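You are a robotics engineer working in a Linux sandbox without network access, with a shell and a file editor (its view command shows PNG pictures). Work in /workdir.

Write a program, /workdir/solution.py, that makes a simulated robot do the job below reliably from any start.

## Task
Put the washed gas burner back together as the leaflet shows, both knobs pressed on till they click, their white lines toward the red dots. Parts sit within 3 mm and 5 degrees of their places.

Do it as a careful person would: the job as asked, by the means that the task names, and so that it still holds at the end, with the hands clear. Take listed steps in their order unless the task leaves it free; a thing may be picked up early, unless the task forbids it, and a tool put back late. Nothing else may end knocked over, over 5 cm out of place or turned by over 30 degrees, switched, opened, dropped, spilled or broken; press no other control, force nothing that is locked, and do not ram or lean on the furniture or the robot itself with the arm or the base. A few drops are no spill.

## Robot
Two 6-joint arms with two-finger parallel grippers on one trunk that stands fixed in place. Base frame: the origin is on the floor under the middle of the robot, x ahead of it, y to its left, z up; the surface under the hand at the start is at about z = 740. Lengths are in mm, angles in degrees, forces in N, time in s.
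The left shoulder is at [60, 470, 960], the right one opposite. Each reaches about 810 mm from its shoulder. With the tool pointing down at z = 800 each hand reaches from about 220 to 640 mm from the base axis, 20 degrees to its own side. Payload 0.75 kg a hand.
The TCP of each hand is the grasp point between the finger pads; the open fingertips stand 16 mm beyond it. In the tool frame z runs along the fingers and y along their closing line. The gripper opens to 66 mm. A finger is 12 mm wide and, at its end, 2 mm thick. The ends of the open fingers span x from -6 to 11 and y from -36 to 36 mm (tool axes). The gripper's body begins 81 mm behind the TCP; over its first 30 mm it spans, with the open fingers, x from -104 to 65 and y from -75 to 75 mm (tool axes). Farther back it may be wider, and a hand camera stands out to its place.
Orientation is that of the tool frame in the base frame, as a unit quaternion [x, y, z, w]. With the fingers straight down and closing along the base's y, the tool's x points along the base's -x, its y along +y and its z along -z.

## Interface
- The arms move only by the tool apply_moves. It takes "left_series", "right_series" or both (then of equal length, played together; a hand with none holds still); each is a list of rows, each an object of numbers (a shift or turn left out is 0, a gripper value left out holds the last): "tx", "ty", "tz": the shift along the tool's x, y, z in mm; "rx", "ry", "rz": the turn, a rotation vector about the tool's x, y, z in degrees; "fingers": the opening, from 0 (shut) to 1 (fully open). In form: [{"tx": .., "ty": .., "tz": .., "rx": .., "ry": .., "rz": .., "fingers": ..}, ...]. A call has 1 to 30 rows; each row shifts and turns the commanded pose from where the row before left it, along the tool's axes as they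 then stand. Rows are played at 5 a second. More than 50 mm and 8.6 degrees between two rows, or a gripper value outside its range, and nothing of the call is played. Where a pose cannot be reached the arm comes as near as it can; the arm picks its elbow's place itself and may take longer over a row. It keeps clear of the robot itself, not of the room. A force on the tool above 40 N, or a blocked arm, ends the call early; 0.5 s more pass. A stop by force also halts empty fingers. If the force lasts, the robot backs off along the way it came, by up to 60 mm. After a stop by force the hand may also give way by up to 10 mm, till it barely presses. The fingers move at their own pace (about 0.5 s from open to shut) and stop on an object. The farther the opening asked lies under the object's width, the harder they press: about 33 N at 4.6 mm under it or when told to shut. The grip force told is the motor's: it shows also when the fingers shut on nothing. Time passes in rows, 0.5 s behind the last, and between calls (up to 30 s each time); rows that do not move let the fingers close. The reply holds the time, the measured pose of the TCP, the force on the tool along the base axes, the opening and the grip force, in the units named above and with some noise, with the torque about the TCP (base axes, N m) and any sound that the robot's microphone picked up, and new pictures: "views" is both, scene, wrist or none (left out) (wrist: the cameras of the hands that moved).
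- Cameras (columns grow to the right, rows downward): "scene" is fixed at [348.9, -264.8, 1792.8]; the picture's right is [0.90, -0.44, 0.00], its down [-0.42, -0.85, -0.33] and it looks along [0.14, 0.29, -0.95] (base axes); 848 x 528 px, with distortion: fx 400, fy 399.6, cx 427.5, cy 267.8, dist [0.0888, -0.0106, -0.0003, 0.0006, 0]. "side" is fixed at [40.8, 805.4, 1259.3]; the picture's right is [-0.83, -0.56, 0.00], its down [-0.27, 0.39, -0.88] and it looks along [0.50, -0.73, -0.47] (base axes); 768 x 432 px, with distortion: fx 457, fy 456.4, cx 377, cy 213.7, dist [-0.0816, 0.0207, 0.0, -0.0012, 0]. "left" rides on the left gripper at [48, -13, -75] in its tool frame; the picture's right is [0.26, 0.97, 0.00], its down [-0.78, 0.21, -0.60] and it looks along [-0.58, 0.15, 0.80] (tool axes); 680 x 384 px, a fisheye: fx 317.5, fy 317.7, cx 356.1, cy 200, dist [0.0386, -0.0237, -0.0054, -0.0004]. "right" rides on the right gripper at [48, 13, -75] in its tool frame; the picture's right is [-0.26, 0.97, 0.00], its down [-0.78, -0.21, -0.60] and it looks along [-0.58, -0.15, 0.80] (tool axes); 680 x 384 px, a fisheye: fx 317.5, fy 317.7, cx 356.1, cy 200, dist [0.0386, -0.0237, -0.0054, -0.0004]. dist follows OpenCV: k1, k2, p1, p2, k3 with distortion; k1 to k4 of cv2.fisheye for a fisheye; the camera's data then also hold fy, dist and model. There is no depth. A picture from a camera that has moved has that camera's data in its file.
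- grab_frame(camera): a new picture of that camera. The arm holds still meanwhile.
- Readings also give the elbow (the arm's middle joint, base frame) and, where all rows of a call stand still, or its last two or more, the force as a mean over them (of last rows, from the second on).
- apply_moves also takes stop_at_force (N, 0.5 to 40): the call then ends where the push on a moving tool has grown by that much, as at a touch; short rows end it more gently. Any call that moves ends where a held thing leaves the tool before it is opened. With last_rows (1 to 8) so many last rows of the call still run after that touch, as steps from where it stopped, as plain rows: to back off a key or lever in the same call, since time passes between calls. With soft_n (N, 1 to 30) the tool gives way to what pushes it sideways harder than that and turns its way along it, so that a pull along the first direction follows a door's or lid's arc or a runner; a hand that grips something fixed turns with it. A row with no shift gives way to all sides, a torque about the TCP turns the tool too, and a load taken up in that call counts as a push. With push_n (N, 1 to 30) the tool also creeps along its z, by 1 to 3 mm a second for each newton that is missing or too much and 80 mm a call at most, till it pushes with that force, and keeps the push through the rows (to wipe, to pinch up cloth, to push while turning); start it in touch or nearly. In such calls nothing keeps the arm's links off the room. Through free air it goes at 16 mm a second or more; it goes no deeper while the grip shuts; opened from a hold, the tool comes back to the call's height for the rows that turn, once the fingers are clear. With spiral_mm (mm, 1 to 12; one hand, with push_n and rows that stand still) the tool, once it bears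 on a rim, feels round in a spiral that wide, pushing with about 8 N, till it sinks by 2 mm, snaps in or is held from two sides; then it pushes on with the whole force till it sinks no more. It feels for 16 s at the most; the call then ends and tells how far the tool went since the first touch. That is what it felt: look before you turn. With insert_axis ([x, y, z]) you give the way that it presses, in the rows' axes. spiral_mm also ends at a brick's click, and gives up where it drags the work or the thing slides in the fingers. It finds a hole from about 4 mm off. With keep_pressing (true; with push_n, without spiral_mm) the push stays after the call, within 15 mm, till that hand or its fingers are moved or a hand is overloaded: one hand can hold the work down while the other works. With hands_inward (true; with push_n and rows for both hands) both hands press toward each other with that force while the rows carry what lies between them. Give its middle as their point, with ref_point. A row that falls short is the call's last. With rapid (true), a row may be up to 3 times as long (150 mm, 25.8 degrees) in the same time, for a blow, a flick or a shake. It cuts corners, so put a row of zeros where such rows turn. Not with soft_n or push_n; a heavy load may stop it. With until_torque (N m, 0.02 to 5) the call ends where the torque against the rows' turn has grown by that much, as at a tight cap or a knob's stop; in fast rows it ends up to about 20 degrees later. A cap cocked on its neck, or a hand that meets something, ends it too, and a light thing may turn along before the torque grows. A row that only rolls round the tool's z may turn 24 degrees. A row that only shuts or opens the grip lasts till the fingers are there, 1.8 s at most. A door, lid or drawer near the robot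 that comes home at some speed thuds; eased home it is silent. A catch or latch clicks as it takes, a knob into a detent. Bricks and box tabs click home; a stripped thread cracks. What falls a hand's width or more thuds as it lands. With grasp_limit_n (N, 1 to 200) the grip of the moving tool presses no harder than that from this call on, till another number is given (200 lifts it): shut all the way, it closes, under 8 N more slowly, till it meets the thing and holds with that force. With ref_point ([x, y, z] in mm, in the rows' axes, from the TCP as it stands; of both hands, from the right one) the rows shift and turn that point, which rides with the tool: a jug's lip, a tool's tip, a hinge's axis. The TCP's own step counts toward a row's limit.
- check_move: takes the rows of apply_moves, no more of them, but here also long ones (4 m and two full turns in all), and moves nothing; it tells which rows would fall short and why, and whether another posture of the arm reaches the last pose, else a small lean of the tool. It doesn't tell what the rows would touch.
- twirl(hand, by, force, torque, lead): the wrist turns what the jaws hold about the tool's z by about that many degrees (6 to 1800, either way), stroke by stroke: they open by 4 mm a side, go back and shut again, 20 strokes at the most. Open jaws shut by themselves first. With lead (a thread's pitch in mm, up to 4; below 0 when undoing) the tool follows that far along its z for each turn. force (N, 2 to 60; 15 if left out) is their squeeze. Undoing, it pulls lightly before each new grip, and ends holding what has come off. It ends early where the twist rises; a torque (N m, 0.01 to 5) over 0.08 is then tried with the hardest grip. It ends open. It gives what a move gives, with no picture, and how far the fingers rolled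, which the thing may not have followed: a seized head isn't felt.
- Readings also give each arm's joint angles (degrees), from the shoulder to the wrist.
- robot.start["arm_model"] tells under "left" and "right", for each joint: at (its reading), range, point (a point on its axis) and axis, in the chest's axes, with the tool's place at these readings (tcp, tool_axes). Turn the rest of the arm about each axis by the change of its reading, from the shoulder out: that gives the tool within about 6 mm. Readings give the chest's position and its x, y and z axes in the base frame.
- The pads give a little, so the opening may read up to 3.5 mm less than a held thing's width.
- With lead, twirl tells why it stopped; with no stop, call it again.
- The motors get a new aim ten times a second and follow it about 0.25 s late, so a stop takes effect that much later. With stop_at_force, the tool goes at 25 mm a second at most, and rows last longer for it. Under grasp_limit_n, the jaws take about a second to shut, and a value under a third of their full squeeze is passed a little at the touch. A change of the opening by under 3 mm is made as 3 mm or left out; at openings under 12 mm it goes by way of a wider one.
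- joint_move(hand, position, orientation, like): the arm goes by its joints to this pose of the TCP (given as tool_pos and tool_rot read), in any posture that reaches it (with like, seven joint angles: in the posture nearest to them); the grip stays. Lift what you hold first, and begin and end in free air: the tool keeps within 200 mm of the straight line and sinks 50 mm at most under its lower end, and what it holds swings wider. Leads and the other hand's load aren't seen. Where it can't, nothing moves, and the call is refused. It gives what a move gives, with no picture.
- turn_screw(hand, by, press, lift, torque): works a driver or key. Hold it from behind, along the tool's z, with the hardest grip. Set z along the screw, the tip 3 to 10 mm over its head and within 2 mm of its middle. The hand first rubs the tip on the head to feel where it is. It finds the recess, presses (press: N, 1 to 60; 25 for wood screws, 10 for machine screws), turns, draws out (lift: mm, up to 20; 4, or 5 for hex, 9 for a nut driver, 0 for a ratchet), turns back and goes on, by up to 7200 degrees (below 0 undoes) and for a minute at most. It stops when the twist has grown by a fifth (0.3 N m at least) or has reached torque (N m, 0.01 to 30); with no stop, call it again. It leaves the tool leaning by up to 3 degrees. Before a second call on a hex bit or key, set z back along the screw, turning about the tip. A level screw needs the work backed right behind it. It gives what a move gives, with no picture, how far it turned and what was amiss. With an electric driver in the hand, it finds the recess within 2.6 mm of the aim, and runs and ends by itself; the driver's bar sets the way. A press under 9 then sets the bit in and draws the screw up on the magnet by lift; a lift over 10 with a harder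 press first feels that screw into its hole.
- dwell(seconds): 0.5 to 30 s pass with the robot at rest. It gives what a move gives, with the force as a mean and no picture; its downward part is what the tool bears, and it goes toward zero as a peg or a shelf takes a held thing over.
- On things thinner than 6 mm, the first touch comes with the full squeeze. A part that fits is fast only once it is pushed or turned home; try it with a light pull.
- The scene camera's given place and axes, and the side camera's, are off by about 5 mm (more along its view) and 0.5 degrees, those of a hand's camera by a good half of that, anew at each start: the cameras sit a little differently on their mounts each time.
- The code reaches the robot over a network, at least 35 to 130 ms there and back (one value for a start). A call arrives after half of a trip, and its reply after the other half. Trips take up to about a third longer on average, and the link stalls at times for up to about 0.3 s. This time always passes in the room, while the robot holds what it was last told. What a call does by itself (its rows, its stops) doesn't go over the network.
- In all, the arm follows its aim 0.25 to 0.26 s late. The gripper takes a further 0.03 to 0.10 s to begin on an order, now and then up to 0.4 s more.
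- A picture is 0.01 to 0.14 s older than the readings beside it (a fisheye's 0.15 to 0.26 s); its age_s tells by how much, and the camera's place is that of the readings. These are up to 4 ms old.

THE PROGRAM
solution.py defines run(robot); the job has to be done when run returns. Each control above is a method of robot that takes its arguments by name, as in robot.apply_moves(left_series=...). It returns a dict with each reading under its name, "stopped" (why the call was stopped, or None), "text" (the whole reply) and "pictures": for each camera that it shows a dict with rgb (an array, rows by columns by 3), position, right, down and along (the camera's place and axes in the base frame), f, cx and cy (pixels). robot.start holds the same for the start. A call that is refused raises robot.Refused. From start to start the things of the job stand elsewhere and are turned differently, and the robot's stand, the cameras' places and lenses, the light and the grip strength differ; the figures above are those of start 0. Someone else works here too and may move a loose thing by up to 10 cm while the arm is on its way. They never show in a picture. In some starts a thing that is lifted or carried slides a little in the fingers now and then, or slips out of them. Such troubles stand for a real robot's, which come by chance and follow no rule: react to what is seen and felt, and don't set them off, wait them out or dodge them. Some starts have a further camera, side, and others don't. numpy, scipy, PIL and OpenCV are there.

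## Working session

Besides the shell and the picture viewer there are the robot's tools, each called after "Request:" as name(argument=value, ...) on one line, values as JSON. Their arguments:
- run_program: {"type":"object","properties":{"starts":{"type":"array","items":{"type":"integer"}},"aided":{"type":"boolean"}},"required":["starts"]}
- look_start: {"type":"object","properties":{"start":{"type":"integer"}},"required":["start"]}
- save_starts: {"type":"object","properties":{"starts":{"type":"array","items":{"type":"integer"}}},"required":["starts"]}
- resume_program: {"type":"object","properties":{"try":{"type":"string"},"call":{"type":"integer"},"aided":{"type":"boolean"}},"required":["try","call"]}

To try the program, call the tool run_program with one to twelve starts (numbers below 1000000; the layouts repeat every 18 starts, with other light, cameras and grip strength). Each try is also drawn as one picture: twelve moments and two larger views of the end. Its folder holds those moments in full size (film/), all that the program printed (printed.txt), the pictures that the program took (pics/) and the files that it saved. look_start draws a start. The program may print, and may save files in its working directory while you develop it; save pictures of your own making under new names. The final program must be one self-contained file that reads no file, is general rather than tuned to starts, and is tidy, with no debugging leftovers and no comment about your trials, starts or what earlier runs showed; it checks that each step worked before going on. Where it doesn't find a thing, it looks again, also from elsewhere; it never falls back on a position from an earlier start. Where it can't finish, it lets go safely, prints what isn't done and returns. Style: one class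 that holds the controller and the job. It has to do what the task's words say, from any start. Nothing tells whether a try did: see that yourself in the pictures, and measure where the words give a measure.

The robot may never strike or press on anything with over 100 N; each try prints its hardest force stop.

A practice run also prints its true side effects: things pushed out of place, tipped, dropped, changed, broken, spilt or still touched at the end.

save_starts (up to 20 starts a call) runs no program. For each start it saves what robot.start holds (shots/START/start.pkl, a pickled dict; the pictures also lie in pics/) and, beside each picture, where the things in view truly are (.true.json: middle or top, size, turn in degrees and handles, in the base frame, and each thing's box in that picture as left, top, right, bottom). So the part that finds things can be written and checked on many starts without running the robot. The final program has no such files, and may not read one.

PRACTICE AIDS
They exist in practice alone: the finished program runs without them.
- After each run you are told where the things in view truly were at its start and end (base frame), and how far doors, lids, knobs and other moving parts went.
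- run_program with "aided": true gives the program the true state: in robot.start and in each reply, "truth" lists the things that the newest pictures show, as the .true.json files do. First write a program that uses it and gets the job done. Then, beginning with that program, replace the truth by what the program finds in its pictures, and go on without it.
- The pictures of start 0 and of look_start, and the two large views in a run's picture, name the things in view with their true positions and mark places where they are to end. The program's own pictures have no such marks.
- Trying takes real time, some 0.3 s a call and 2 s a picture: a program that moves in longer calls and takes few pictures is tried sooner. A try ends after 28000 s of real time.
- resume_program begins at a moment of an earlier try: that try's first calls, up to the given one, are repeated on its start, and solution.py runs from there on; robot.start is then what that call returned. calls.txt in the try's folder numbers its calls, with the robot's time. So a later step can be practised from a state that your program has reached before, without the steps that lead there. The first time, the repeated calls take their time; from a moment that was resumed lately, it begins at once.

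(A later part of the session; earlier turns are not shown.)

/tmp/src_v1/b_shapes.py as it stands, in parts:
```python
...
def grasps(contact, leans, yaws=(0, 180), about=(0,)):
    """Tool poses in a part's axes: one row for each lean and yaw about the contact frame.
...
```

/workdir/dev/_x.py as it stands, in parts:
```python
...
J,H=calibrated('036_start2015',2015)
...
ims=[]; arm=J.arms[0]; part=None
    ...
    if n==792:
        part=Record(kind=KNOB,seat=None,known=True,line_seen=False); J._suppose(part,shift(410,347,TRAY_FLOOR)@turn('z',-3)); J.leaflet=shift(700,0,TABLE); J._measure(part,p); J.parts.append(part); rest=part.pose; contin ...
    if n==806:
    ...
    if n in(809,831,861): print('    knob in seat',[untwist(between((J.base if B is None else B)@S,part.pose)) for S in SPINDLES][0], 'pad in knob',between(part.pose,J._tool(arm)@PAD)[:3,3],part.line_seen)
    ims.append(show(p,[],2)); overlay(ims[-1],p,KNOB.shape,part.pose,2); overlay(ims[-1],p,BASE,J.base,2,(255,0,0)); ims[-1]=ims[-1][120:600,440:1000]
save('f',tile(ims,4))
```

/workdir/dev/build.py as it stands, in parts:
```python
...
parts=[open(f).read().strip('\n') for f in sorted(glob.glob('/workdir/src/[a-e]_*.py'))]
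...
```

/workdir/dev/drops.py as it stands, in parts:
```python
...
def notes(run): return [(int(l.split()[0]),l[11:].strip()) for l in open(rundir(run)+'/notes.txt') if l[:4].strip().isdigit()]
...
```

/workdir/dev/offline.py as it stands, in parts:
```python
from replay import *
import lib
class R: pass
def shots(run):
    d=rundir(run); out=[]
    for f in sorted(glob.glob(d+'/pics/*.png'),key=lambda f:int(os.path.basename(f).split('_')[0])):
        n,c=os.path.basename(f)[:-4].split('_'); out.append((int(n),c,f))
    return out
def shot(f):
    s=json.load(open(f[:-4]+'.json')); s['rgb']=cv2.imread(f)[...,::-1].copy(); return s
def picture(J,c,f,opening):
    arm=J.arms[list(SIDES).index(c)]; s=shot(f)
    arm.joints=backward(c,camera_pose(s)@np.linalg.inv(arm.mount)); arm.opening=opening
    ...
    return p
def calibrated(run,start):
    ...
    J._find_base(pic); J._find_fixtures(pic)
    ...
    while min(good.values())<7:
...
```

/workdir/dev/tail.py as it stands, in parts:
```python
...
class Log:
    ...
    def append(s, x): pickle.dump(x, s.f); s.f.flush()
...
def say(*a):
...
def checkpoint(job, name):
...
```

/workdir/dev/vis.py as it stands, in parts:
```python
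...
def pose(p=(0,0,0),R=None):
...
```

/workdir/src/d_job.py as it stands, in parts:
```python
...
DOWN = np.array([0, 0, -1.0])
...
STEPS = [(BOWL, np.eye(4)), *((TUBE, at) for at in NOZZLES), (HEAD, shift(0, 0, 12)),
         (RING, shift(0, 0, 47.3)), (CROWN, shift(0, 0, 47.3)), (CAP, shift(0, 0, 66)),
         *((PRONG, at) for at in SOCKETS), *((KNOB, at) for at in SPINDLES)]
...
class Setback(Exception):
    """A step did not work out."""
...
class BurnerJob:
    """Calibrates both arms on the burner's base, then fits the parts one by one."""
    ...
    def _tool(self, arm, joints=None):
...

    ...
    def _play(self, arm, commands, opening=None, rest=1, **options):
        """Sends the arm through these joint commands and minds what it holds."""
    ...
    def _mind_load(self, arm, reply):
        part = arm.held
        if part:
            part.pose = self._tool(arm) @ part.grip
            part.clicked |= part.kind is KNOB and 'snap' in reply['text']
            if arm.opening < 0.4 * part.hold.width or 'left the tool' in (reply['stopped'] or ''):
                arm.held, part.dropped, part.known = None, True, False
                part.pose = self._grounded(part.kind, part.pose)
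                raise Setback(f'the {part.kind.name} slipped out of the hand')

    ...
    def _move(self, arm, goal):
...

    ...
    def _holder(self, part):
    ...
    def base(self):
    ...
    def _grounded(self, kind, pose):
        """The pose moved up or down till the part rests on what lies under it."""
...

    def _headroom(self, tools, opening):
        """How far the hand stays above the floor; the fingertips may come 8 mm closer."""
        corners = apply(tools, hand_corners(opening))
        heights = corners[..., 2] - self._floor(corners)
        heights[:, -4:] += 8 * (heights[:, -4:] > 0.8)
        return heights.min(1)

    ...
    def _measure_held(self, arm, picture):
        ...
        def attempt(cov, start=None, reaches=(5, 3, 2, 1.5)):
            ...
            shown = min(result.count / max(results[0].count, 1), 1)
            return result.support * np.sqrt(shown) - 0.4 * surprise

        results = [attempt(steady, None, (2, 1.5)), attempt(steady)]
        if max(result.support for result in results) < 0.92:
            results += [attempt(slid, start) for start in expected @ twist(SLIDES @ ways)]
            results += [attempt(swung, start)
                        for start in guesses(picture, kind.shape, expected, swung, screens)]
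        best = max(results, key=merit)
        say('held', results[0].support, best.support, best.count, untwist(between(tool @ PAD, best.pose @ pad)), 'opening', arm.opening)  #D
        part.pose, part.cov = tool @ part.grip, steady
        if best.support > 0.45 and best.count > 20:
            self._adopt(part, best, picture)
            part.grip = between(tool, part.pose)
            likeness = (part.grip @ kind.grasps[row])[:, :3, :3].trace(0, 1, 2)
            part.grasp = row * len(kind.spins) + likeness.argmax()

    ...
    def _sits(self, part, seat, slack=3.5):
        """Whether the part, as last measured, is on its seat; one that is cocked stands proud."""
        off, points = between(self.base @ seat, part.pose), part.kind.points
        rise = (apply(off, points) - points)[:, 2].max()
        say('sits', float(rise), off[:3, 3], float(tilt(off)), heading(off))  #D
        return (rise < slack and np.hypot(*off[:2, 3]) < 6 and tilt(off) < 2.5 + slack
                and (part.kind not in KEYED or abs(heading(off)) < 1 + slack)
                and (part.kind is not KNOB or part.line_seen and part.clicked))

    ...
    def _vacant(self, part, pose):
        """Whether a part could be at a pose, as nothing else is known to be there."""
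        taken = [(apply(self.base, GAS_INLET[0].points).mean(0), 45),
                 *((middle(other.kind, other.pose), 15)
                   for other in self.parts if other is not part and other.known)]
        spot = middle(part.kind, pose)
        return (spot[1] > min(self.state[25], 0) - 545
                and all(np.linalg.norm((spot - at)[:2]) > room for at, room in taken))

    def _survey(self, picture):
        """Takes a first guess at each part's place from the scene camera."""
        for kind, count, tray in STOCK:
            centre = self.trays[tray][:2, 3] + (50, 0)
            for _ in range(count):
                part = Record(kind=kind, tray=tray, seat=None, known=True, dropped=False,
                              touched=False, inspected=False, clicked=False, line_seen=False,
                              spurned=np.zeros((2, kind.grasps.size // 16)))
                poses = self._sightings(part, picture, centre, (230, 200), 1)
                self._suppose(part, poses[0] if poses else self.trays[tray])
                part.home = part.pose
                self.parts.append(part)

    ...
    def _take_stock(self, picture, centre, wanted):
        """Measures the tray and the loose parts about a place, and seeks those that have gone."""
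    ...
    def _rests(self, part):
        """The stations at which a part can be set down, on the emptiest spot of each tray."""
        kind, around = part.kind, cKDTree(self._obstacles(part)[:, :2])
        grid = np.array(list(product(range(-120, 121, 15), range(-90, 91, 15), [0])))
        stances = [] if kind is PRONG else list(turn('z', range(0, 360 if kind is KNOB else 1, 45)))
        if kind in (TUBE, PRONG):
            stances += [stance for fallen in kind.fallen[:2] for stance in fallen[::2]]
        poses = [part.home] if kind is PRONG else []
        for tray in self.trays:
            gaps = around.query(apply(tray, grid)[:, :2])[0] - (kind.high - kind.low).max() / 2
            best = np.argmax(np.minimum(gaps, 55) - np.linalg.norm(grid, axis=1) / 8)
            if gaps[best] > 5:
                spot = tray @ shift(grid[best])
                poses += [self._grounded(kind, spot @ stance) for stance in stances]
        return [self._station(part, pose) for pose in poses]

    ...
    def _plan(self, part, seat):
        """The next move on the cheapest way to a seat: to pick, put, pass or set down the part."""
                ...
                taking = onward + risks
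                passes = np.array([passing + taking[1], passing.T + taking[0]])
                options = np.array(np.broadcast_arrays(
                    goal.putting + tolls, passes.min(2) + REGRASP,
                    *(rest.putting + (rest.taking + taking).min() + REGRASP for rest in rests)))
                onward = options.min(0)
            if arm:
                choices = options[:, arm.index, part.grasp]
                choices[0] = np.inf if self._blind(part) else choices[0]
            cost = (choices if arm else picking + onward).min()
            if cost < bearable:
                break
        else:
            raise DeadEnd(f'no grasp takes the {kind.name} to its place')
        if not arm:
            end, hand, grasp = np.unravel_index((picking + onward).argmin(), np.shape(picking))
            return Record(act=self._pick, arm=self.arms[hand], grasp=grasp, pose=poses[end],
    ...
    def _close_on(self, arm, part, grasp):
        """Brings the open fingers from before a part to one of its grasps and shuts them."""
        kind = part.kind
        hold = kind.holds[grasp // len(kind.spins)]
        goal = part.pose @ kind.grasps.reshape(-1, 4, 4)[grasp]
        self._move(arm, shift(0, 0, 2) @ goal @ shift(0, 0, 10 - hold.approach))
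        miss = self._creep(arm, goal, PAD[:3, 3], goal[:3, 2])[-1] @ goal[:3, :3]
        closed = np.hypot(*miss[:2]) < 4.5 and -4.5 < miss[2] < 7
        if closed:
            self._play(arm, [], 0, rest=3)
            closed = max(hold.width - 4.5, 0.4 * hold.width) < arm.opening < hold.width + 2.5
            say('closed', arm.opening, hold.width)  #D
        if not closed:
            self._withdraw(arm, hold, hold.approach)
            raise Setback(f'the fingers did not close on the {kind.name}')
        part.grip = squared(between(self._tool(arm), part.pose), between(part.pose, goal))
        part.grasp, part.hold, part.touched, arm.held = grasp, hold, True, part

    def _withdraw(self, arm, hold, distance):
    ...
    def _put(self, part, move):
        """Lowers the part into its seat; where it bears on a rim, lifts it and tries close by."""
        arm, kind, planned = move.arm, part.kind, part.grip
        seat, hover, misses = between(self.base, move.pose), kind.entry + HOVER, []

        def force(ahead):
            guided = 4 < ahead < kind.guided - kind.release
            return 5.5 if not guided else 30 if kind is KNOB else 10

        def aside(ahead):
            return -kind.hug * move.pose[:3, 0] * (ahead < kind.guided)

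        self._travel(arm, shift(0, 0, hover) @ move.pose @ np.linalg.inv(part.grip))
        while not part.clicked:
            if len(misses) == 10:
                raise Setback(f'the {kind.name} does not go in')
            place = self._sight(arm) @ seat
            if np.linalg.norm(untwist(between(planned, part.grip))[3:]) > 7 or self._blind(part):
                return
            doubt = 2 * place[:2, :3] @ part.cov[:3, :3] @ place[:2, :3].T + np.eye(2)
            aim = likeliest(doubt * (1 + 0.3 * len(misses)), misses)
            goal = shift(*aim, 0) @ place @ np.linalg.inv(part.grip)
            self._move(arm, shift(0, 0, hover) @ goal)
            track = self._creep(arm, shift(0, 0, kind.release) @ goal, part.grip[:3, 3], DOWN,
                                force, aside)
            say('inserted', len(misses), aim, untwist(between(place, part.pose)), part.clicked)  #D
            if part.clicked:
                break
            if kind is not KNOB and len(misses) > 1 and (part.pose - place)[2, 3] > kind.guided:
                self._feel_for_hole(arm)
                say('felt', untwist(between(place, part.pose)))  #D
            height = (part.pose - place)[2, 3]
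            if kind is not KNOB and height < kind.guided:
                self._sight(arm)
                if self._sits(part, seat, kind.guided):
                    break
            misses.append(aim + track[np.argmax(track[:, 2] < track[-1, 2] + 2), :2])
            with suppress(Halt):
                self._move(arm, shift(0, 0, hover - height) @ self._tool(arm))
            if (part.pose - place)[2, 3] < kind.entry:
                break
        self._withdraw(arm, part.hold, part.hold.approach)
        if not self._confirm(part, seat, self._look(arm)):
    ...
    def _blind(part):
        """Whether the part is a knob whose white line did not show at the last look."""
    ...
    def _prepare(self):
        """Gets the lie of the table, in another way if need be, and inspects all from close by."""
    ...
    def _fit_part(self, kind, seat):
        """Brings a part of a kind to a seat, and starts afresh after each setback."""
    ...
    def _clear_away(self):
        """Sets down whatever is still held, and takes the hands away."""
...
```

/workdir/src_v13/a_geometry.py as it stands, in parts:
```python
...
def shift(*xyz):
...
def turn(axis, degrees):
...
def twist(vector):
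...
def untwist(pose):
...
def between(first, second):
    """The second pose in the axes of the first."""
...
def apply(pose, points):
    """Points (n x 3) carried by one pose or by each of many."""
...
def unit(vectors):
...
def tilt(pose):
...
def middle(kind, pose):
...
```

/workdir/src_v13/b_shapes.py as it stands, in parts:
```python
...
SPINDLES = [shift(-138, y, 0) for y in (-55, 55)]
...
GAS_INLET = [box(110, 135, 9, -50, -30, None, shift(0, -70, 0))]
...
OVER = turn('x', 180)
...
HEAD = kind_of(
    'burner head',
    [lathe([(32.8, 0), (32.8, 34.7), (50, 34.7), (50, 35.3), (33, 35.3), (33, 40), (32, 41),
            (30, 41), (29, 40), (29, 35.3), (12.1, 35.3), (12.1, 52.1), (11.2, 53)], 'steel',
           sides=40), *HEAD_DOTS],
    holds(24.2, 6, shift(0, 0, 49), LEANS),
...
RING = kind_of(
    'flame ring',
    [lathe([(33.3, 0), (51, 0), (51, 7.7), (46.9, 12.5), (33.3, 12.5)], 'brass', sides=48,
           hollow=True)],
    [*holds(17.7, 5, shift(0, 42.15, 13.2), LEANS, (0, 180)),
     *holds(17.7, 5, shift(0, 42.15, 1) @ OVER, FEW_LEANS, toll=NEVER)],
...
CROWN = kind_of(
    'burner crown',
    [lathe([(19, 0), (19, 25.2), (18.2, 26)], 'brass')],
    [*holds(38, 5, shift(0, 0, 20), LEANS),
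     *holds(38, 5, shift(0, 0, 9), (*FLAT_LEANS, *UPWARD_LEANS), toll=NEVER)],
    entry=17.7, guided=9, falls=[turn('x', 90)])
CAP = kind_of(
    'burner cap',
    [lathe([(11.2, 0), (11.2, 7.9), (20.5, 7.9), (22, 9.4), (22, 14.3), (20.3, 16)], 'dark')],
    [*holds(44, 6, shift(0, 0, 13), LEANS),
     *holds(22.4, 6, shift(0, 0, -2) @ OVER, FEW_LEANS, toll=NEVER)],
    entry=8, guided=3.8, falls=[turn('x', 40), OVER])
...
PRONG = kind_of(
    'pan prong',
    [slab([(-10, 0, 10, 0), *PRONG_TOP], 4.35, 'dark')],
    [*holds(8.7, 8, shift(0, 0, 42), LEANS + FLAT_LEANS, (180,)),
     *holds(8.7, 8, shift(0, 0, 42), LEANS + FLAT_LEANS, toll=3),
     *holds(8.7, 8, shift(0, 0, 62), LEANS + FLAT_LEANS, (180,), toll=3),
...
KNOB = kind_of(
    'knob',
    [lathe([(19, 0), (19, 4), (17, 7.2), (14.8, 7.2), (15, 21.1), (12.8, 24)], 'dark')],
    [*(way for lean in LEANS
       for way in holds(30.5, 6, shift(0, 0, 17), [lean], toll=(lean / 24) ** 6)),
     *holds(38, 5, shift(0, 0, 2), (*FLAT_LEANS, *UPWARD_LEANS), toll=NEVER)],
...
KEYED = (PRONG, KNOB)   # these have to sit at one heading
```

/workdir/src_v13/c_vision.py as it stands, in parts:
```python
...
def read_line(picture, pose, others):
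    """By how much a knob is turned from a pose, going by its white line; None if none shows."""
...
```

View /workdir/v/f.png

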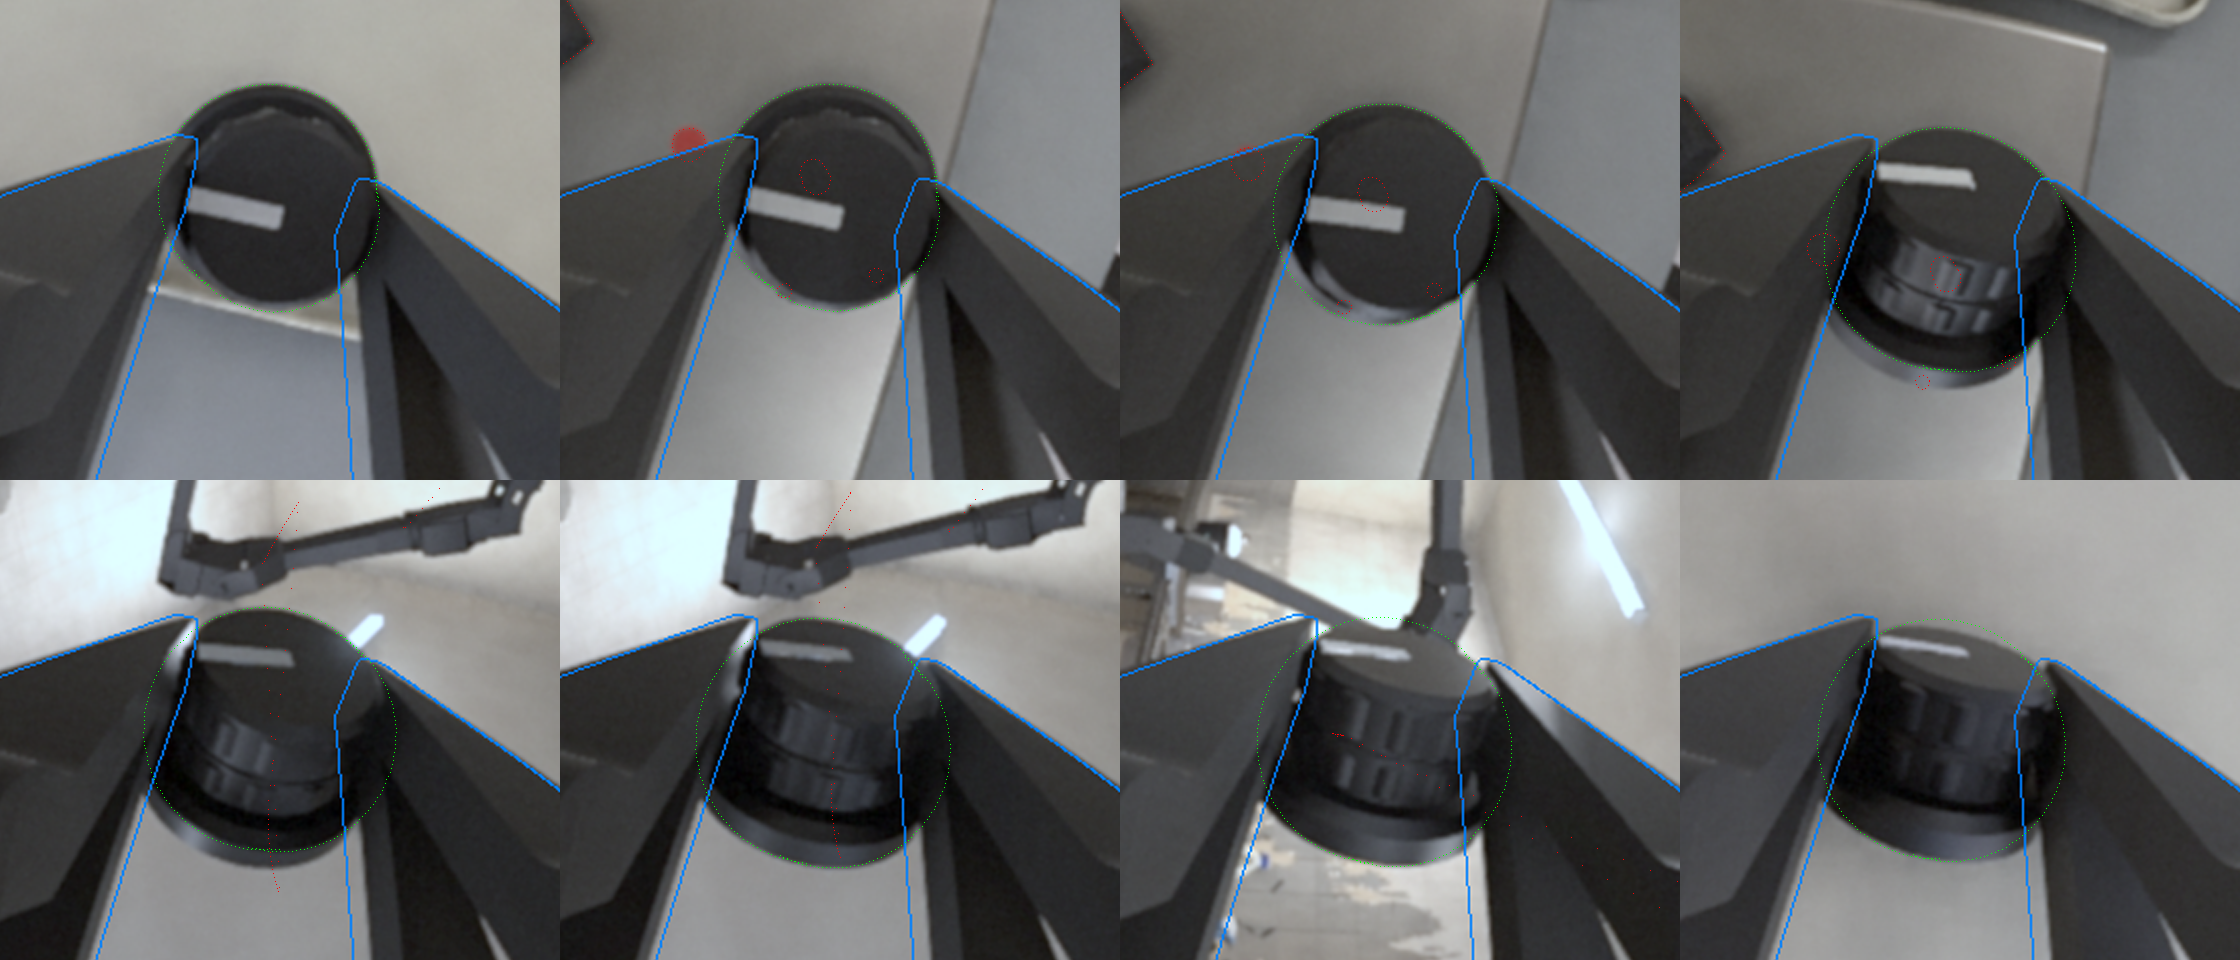

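```bash
cd /workdir; grep -n "def squared" -A12 src/*.py | cut -d- -f3- ; python - <<'E'
p='src/d_job.py'; s=open(p).read()
def rep(a,b):
    global s
    assert s.count(a)==1,(s.count(a),a)
    s=s.replace(a,b)
# a part that falls over its seat
rep("""                part.pose = self._grounded(part.kind, part.pose)
                raise Setback(f'the {part.kind.name} slipped""","""                part.pose = self._landing(part)
                raise Setback(f'the {part.kind.name} slipped""")
rep('''    def _headroom(self, tools, opening):''','''    def _landing(self, part):
        """Where a falling part comes down: on its seat if it is over that, or else on the floor."""
        for kind, seat in STEPS:
            off = between(self.base @ seat, part.pose)[:3, 3]
            if kind is part.kind and np.hypot(*off[:2]) < 25:
                return shift(0, 0, -off[2]) @ part.pose
        return self._grounded(part.kind, part.pose)

    def _headroom(self, tools, opening):''')
rep('''        """Whether a part could be at a pose, as nothing else is known to be there."""
        taken = [(apply(self.base, GAS_INLET[0].points).mean(0), 45),
                 *((middle(other.kind, other.pose), 15)
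                   for other in self.parts if other is not part and other.known)]
''','''        """Whether a part could be at a pose: nothing else is there but what may seat it."""
        others = [other for other in self.parts if other is not part and other.known
                  and (other.seat is None or other.kind is part.kind or part.kind in KEYED)]
        taken = [(apply(self.base, GAS_INLET[0].points).mean(0), 45),
                 *((middle(other.kind, other.pose), 15) for other in others)]
''')
# a knob pressed in vain
rep("""                              touched=False, inspected=False, clicked=False, line_seen=False,
                              spurned=""","""                              touched=False, inspected=False, clicked=False, line_seen=False,
                              jarred=False, spurned=""")
rep("""        part.grasp, part.hold, part.touched, arm.held = grasp, hold, True, part
""","""        part.grasp, part.hold, part.touched, part.jarred, arm.held = grasp, hold, True, False, part
""")
rep("np.inf if self._blind(part) else choices[0]","np.inf if self._blind(part) or part.jarred else choices[0]")
rep('''        """Lowers the part into its seat; where it bears on a rim, lifts it and tries close by."""
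''','''        """Lowers the part into its seat; where it bears on a rim, lifts it and tries close by.

        A knob that was pressed hard in vain is jarred in the fingers and has to be taken afresh.
        """
''')
rep("""            if np.linalg.norm(untwist(between(planned, part.grip))[3:]) > 7 or self._blind(part):
""","""            swing = np.linalg.norm(untwist(between(planned, part.grip))[3:])
            if swing > 7 or self._blind(part) or part.jarred:
""")
rep("""            height = (part.pose - place)[2, 3]
            if kind is not KNOB and height < kind.guided:
""","""            height = (part.pose - place)[2, 3]
            part.jarred = kind is KNOB and height < kind.guided
            if kind is not KNOB and height < kind.guided:
""")
# a knob that has swung far
rep("""        best = max(results, key=merit)
""","""        best = max(results, key=merit)
        if kind is KNOB and read_line(picture, best.pose, screens) is None:
            starts = expected @ pad @ turn('y', np.arange(-60, 61, 10)) @ np.linalg.inv(pad)
            lined = [result for result in (attempt(swung, start) for start in starts)
                     if result.support > 0.7 and read_line(picture, result.pose, screens) is not None]
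            best = max(lined or [best], key=lambda result: result.support)
""")
rep('''        """The stations at which a part can be set down, on the emptiest spot of each tray."""
''','''        """The stations at which a part can be set down, on the emptiest spot of each tray.

        A knob that the hand can't set down level is let go aslant, and rights itself.
        """
''')
rep("""        poses = [part.home] if kind is PRONG else []
""","""        if kind is KNOB and self._holder(part) and 56 < tilt(OVER @ part.grip) < 88:
            axis = unit(np.cross(part.grip[2, :3], DOWN))
            slant = twist(np.r_[0, 0, 0, axis * (tilt(OVER @ part.grip) - 42)])
            stances += [stance @ slant for stance in stances]
        poses = [part.home] if kind is PRONG else []
""")
open(p,'w').write(s)
E
cd dev; python - <<'E'
s=open('_x.py').read()
s=s.replace("line_seen=False)","line_seen=False,jarred=False,spurned=np.zeros((2,KNOB.grasps.size//16)),home=np.eye(4),clicked=False)")
s=s.replace("    ims.append(show","""    print('    lean of grip',tilt(OVER@part.grip),part.line_seen)
    if n in (831,861,889):
        part.jarred=True; t=time.time(); m=J._plan(part,SPINDLES[0]); print('    PLAN',m.act.__name__,m.cost,m.pose[:3,3],'part tilt',tilt(m.pose),'tool lean',tilt(m.pose@np.linalg.inv(part.grip)@OVER),time.time()-t)
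    ims.append(show""")
open('_x.py','w').write(s)
E
cp _x.py t_2015.py; python t_2015.py 2>&1 | cut -c1-200
```

```text
src/a_geometry.py:124:def squared(grip, grasp):
    """A part's pose in the tool's axes, turned and shifted so that the pads lie flat on it."""
    slip = untwist(between(PAD, grip @ grasp @ PAD)) * (1, 0, 1, 0, 1, 0)
    return PAD @ twist(slip) @ np.linalg.inv(grasp @ PAD)


def forward(hand, joints):
    q = np.moveaxis(joints, -1, 0)
    return (shift(SHOULDERS[hand]) @ turn('z', q[0]) @ turn('y', q[1])
            @ shift(ELBOW_OFFSET, 0, UPPER_ARM) @ turn('y', q[2]) @ shift(0, 0, FOREARM)
            @ turn('z', q[3]) @ turn('y', q[4]) @ turn('z', q[5]) @ shift(0, 0, HAND_LENGTH))


792 joints [ -2.11  27.26 108.62 -25.92  47.06 -71.83] lean 20.06057210062274
    measure knob 0.00 89 [410. 347. 744.] -3.00 0.00 [0. 0. 0.]
806 joints [ -3.9   25.86 109.4  -26.17  45.95 -73.11] lean 19.95481780169975
grasp 54 lean -20
    held 0.52 0.93 133 [ 1.32  0.51  0.21 -0.24 -0.41 -0.08] opening 28.50
    lean of grip 20.4082626658572 True
809 joints [ -60.59   53.5    44.76   -7.53   62.98 -152.61] lean 20.404504750500706
    base left 0.92 91 [-0.22 -0.02 -0.12 -0.01  0.02 -0.  ]
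    held 0.94 0.94 134 [ 0.12  0.44  0.01 -0.26 -0.39 -0.08] opening 28.50
    knob in seat [-0.87 -0.11 28.12  0.4  -0.08 -0.03] pad in knob [ 0.44  1.42 16.71] True
    lean of grip 20.798162774619925 True
831 joints [ -60.41   53.08   45.65   -8.56   61.35 -151.3 ] lean 21.841686473794084
    base left 0.90 89 [-0.22 -0.02 -0.1   0.    0.03 -0.02]
    held 0.22 0.89 117 [-0.54  0.33 -1.87 -0.45 -9.39 -0.15] opening 28.50
    knob in seat [-0.3   0.42 31.12  8.33 -0.4   4.56] pad in knob [ 0.34 -0.01 15.37] True
    lean of grip 30.186743196541837 True
    PLAN _set_down 7.845719156684114 [461.03 250.54 744.54] part tilt 0.022786062546149555 tool lean 30.197650849387603 0.8253128528594971
861 joints [ -59.72   53.17   46.52  -12.1    56.15 -146.03] lean 26.997276546094852
    base left 0.47 62 [-0.1  -0.12 -0.02  0.    0.01 -0.01]
    held 0.20 0.75 140 [ -3.11   1.12   4.81  -0.03 -46.96   0.08] opening 28.50
    knob in seat [ 5.19 -2.83 33.35 49.59 -8.34  9.5 ] pad in knob [ 1.97  3.67 19.47] True
    lean of grip 77.1585352555522 True
    PLAN _set_down 8.550748407544917 [461.03 250.54 754.13] part tilt 35.15059903729093 tool lean 42.00794629087457 1.2657525539398193
866 joints [-36.58  37.88  71.38 -91.71  85.78 126.68] lean 92.05687670034693
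    held 0.67 0.69 140 [ 0.06  0.63 -0.09 -0.09 -0.19 -0.1 ] opening 28.50
    lean of grip 77.34511601118052 True
889 joints [-36.57  37.17  70.96 -91.27  85.37 126.57] lean 91.602557295279
    held 0.28 0.78 134 [  3.29   0.51  -5.02  -0.12 -14.87  -0.06] opening 28.50
    lean of grip 92.19802020503367 True
    PLAN _pass 17.067914823396524 [ 378.73  -11.12 1074.34] part tilt 111.19868478908234 tool lean 19.253171620734413 28.61777901649475
914 joints [ -38.56   31.53   88.39 -107.13   76.14 -146.68] lean 99.23410644296568
    held 0.70 0.70 135 [ 0.28  0.16  0.15  0.01 -0.   -0.  ] opening 28.50
    lean of grip 92.19788043504491 True
1137 joints [-23.92  52.7   67.73  -7.09  89.27 -15.3 ] lean 31.180766317122302
    held 0.60 0.71 132 [-2.71  0.27  3.19  0.   -4.32  0.01] opening 28.50
    lean of grip 96.50966808493675 True
```

View /workdir/v/f.png

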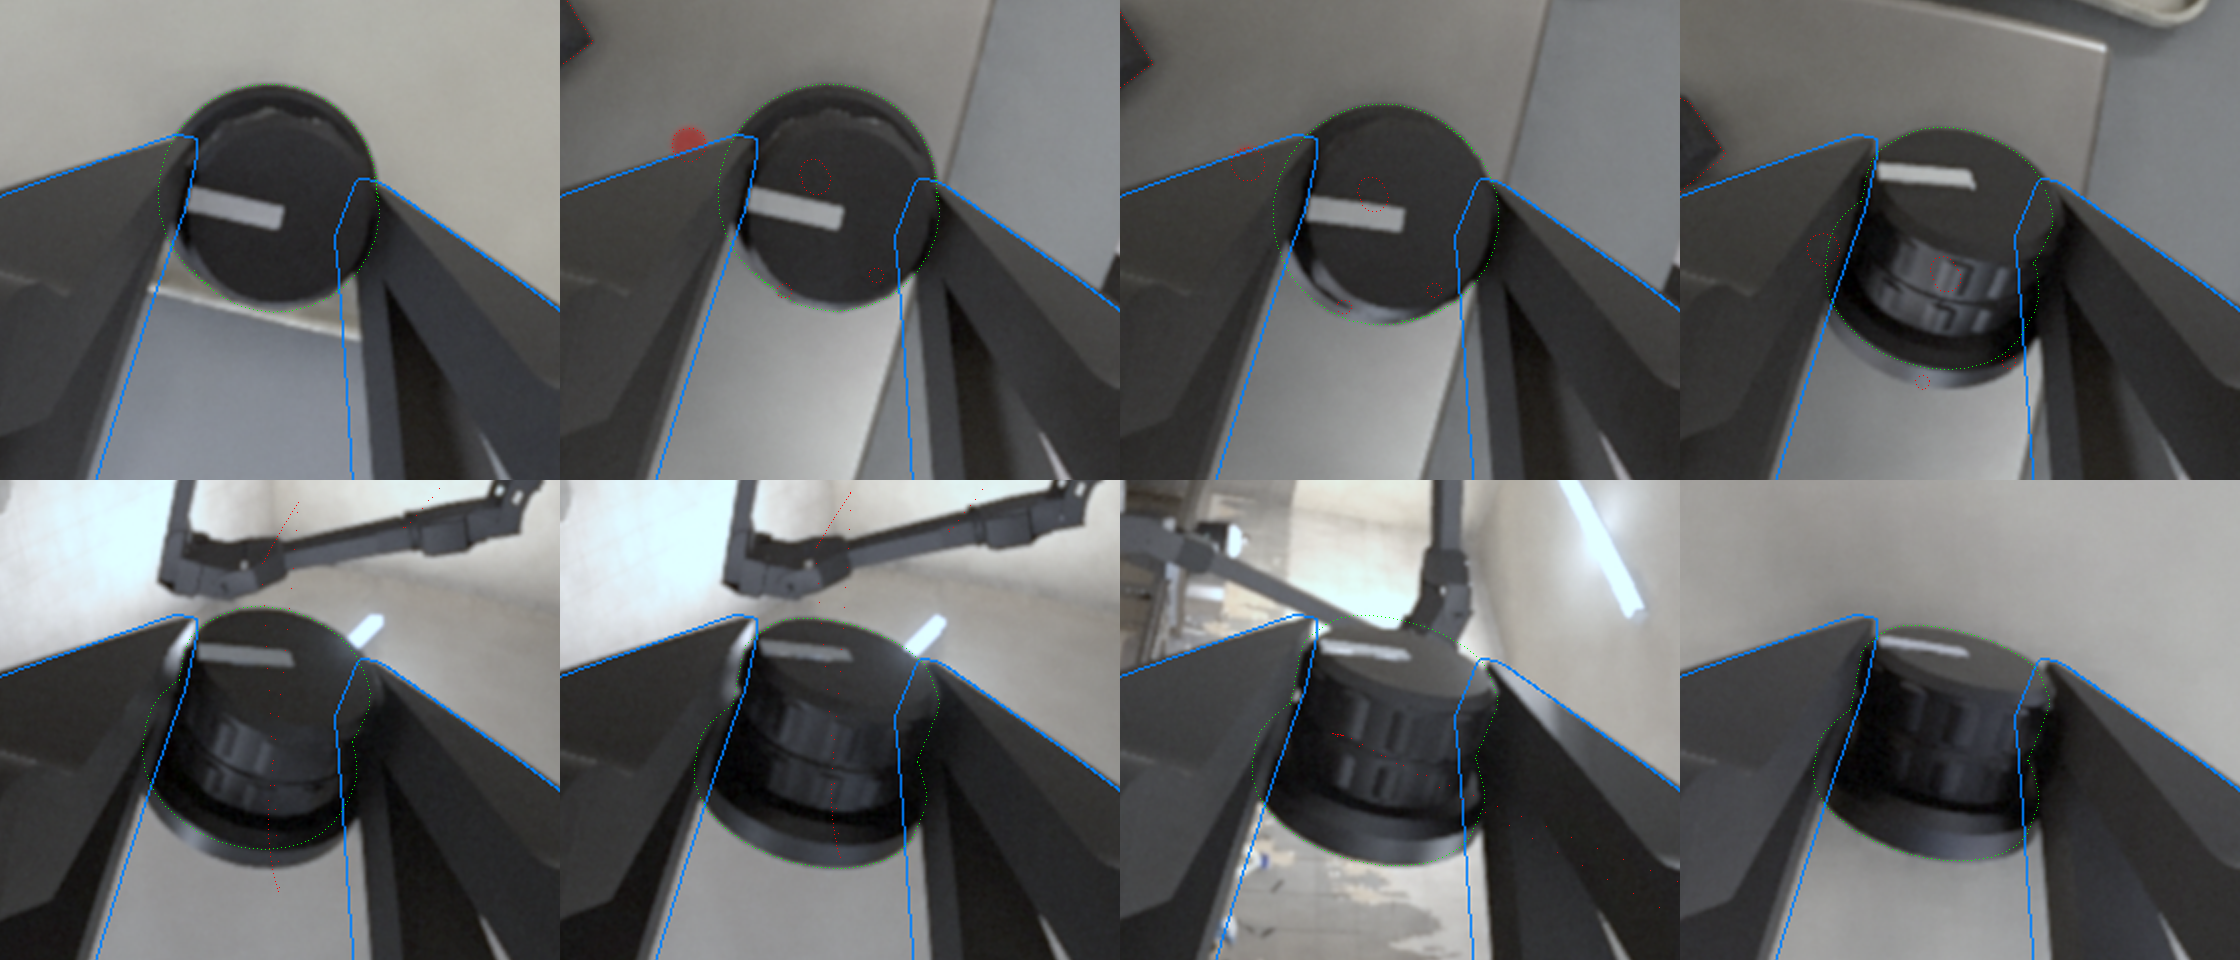

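```bash
cd /workdir; python - <<'E'
p='src/d_job.py'; s=open(p).read()
s=s.replace("56 < tilt(OVER @ part.grip) < 88","56 < tilt(OVER @ part.grip) < 100")
open(p,'w').write(s)
E
cat > dev/exp_rec.py <<'E'
def main(robot):
    job = BurnerJob(robot)
    x = [t for t in robot.start['truth'] if t['name'] == 'boiling ring'][0]['centre']
    knobs = x[1] < 0
    creep, put, seen, now = job._creep, job._put, {}, []
    def my_put(part, move):
        now[:] = [part]
        try: put(part, move)
        finally: now.clear()
    my_put.__name__ = '_put'
    def my_creep(arm, goal, point, way, force=lambda a: 7, aside=lambda a: 0):
        if now and id(now[0]) not in seen:
            part = now[0]; seen[id(part)] = 1; n = len(seen)
            if part.kind is KNOB:
                side = unit(np.cross(DOWN, goal[:3, 1])) * (4.5 if (n + int(x[0])) % 2 else -4.5)
                say('TESTPRESS', side)
                job._move(arm, shift(side) @ job._tool(arm))
                return creep(arm, shift(side) @ goal, point, way, lambda a: 24, aside)
            job._move(arm, shift(4 * np.cos(2 * n), 4 * np.sin(2 * n), 0) @ job._tool(arm))
            say('TESTDROP', part.kind.name)
            arm.held, part.dropped, part.known = None, True, False
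            job._play(arm, [], part.hold.width + 14, rest=3)
            part.pose = job._landing(part)
            raise Setback('test drop')
        return creep(arm, goal, point, way, force, aside)
    job._creep, job._put = my_creep, my_put
    try:
        job._prepare()
        for k in ((11, 12) if knobs else (3, 4, 5, 6)):
            job.done = k + 1
            job._fit_part(*STEPS[k]); checkpoint(job, k)
            if robot.clock > 900: break
        print('test done')
    except Setback as e:
        print('gave up', e)
    job._clear_away()
E
sed -i 's/^LIMIT = .*/LIMIT = 1000/' dev/tail.py; python dev/build.py dev dev/exp_rec.py; dev/x <<'E' 2>&1 | cut -c1-200
from offline import *
import lib
J,H=calibrated('036_start2016',2016)
lib.say=lambda *a: print('   ',*[('%.2f'%x if isinstance(x,float) else x) for x in a])
J.parts=[Record(kind=k,seat=s,pose=J.base@s,known=True,home=shift(500,-300,744)) for k,s in STEPS[:4]]
part=Record(kind=RING,seat=None,known=False,dropped=True,touched=True,inspected=True,pose=J.base@STEPS[4][1]@shift(1,1,22)); J.parts.append(part)
part.pose=J._landing(part); print(part.pose[:3,3])
n,c,f=[h for h in H if h[0]==315][0]; p=picture(J,c,f,66)
J._take_stock(p,part.pose[:2,3],part); print(part.known,middle(RING,part.pose),tilt(part.pose),J._sits(part,STEPS[4][1],RING.guided))
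part.spurned=np.zeros((2,RING.grasps.size//16)); part.jarred=False
m=J._plan(part,STEPS[4][1]); print(m.act.__name__,m.cost,m.arm.name)
E
```

```text
dev 2087 lines
[546.51  63.04 857.38]
    tray 1.00 71 [  5.39 -14.04]
Traceback (most recent call last):
  File "/workdir/dev/_x.py", line 10, in <module>
    J._take_stock(p,part.pose[:2,3],part); print(part.known,middle(RING,part.pose),tilt(part.pose),J._sits(part,STEPS[4][1],RING.guided))
    ~~~~~~~~~~~~~^^^^^^^^^^^^^^^^^^^^^^^^
  File "<string>", line 1487, in _take_stock
  File "<string>", line 1455, in _seek
AttributeError: 'types.SimpleNamespace' object has no attribute 'cov'
```

```bash
cd /workdir/dev; sed -i 's/inspected=True,pose/inspected=True,cov=np.eye(6),clicked=False,pose/' _x.py; python _x.py 2>&1 | cut -c1-200 | tail -22
```

```text
[546.51  63.04 857.38]
    tray 1.00 71 [  5.39 -14.04]
    measure flame ring 0.10 84 [425.39 167.46 810.06] -0.26 0.00 [ 2.88  0.41 -0.02]
    measure flame ring 0.14 70 [426.54 167.67 812.74] 0.81 2.16 [ 4.03  0.63 -2.34]
    measure flame ring 0.10 73 [601.96   2.03 822.59] -137.29 179.95 [-0.55 -0.01  0.  ]
    measure flame ring 0.07 102 [601.46   3.15 825.21] 103.01 177.91 [-1.05  1.11 -2.38]
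    measure flame ring 0.15 124 [470.13   6.39 822.55] -54.01 179.90 [-0.38  1.35 -0.03]
    measure flame ring 0.16 147 [474.08  10.32 825.84] -63.81 178.01 [ 3.57  5.27 -1.74]
    measure flame ring 0.05 85 [605.85  -9.12 810.08] 0.41 0.00 [ 0.33  0.84 -0.  ]
    measure flame ring 0.14 110 [602.49 -16.67 818.27] -0.07 12.93 [-3.02 -6.71  3.19]
    measure flame ring 0.14 84 [428.62 166.86 822.58] -72.88 179.97 [ 0.11 -0.19 -0.  ]
    measure flame ring 0.17 76 [426.07 167.15 825.62] -165.69 167.69 [-2.45  0.11 -1.96]
    measure flame ring 0.80 198 [548.03  57.93 857.77] -4.13 0.06 [ 1.52 -5.11  0.39]
    measure flame ring 0.82 202 [547.14  58.91 861.69] -2.40 3.92 [ 0.63 -4.14 -0.69]
    sought flame ring True 0.80 [548.04  57.93 864.02] [ 0. -0.  1.]
    sits 0.44 [ 2.68 -4.06  0.39] 0.06 0.00
True [548.04  57.93 864.02] 0.05794044382457727 True
_pick 6.4506636368368735 left
```

```bash
cd /workdir; python - <<'E'
import glob,re,numpy as np,collections
D=collections.defaultdict(list); K=[]
for f in sorted(glob.glob('runs/029*/notes.txt')+glob.glob('runs/03*/notes.txt')+glob.glob('runs/02[123]*/notes.txt')):
    L=open(f).read().split('\n'); mv=''
    for a,b,c in zip(L,L[1:],L[2:]):
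        if 'MOVE' in a: mv=a
        if ' inserted ' in a and 'knob' in mv and 'False' in a:
            v=[float(x) for x in re.findall(r'\[([^\]]*)\]',a)[-1].split()]; K.append((f[5:19],a.split()[0],a.split()[3],round(v[2],1)))
        if ' placed ' in a and ' sits ' in b and 'checkpoint' in c and f>'runs/029':
            kind=re.search(r'placed ([a-z ]+) ',a).group(1); v=[float(x) for x in re.search(r'\[([^\]]*)\]',b).group(1).split()]
            D[kind].append((np.hypot(*v[:2]),float(b.split()[3])))
for k,v in D.items(): v=np.array(v); print(k,len(v),'lateral',np.sort(v[:,0])[-5:].round(1),'rise',np.sort(v[:,1])[-5:].round(1))
print(K)
E
```

```text
drip bowl 18 lateral [3.  4.  4.  4.9 5. ] rise [0.7 0.7 0.9 0.9 3. ]
mixer tube 36 lateral [0.6 0.6 0.9 1.3 2.9] rise [0.2 0.2 0.2 0.2 0.3]
burner head 18 lateral [0.5 0.6 0.6 1.  1.3] rise [0.  0.1 0.2 0.2 0.2]
flame ring 18 lateral [1.1 1.2 1.3 1.4 1.9] rise [0.8 0.8 0.9 0.9 1.3]
burner crown 18 lateral [0.6 0.6 0.7 0.9 1.6] rise [0.2 0.2 0.2 0.2 0.8]
burner cap 18 lateral [0.8 0.9 1.  1.1 1.8] rise [0.3 0.3 0.3 0.3 0.6]
pan prong 70 lateral [0.8 1.  1.4 3.7 4.3] rise [1.4 2.1 2.3 2.9 3.2]
knob 34 lateral [0.5 0.5 0.7 0.7 0.9] rise [0.2 0.2 0.2 0.3 0.3]
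[('021_start183/n', '935', '0', 11.5), ('021_start183/n', '992', '0', 10.4), ('021_start184/n', '1325', '0', -1.9), ('021_start184/n', '1336', '1', 10.7), ('021_start184/n', '1356', '2', 0.7), ('021_start184/n', '1366', '3', 10.8), ('022_start200/n', '980', '0', 12.3), ('022_start200/n', '992', '1', 11.9), ('022_start200/n', '1001', '2', 13.9), ('022_start200/n', '1011', '3', 14.0), ('022_start200/n', '1022', '4', 12.9), ('022_start203/n', '803', '0', 2.1), ('022_start208/n', '807', '0', 11.7), ('022_start208/n', '819', '1', 12.4), ('022_start209/n', '833', '0', 11.3), ('029_start1017/', '669', '0', 11.8), ('029_start1017/', '721', '0', 10.5), ('029_start1017/', '733', '1', 11.0), ('029_start1018/', '1296', '0', 11.6), ('029_start1018/', '1306', '1', 11.1), ('029_start1018/', '1317', '2', 11.3)]
```

```bash
cd /workdir; python - <<'E'
p='src/d_job.py'; s=open(p).read()
a="""        return (rise < slack and np.hypot(*off[:2, 3]) < 6 and tilt(off) < 2.5 + slack
"""
b="""        play = 3.2 if part.kind in (HEAD, RING, CROWN, CAP) and not self._holder(part) else 6
        return (rise < slack and np.hypot(*off[:2, 3]) < play and tilt(off) < 2.5 + slack
"""
assert a in s; s=s.replace(a,b)
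a="""                     if result.support > 0.7 and read_line(picture, result.pose, screens) is not None]
"""
b="""                     if result.support > 0.7
                     and read_line(picture, result.pose, screens) is not None]
"""
assert a in s; s=s.replace(a,b)
open(p,'w').write(s)
E
grep -v '#D$' src/d_job.py | awk 'length>100'; python dev/build.py dev dev/exp_rec.py
```

```text
dev 2089 lines
```

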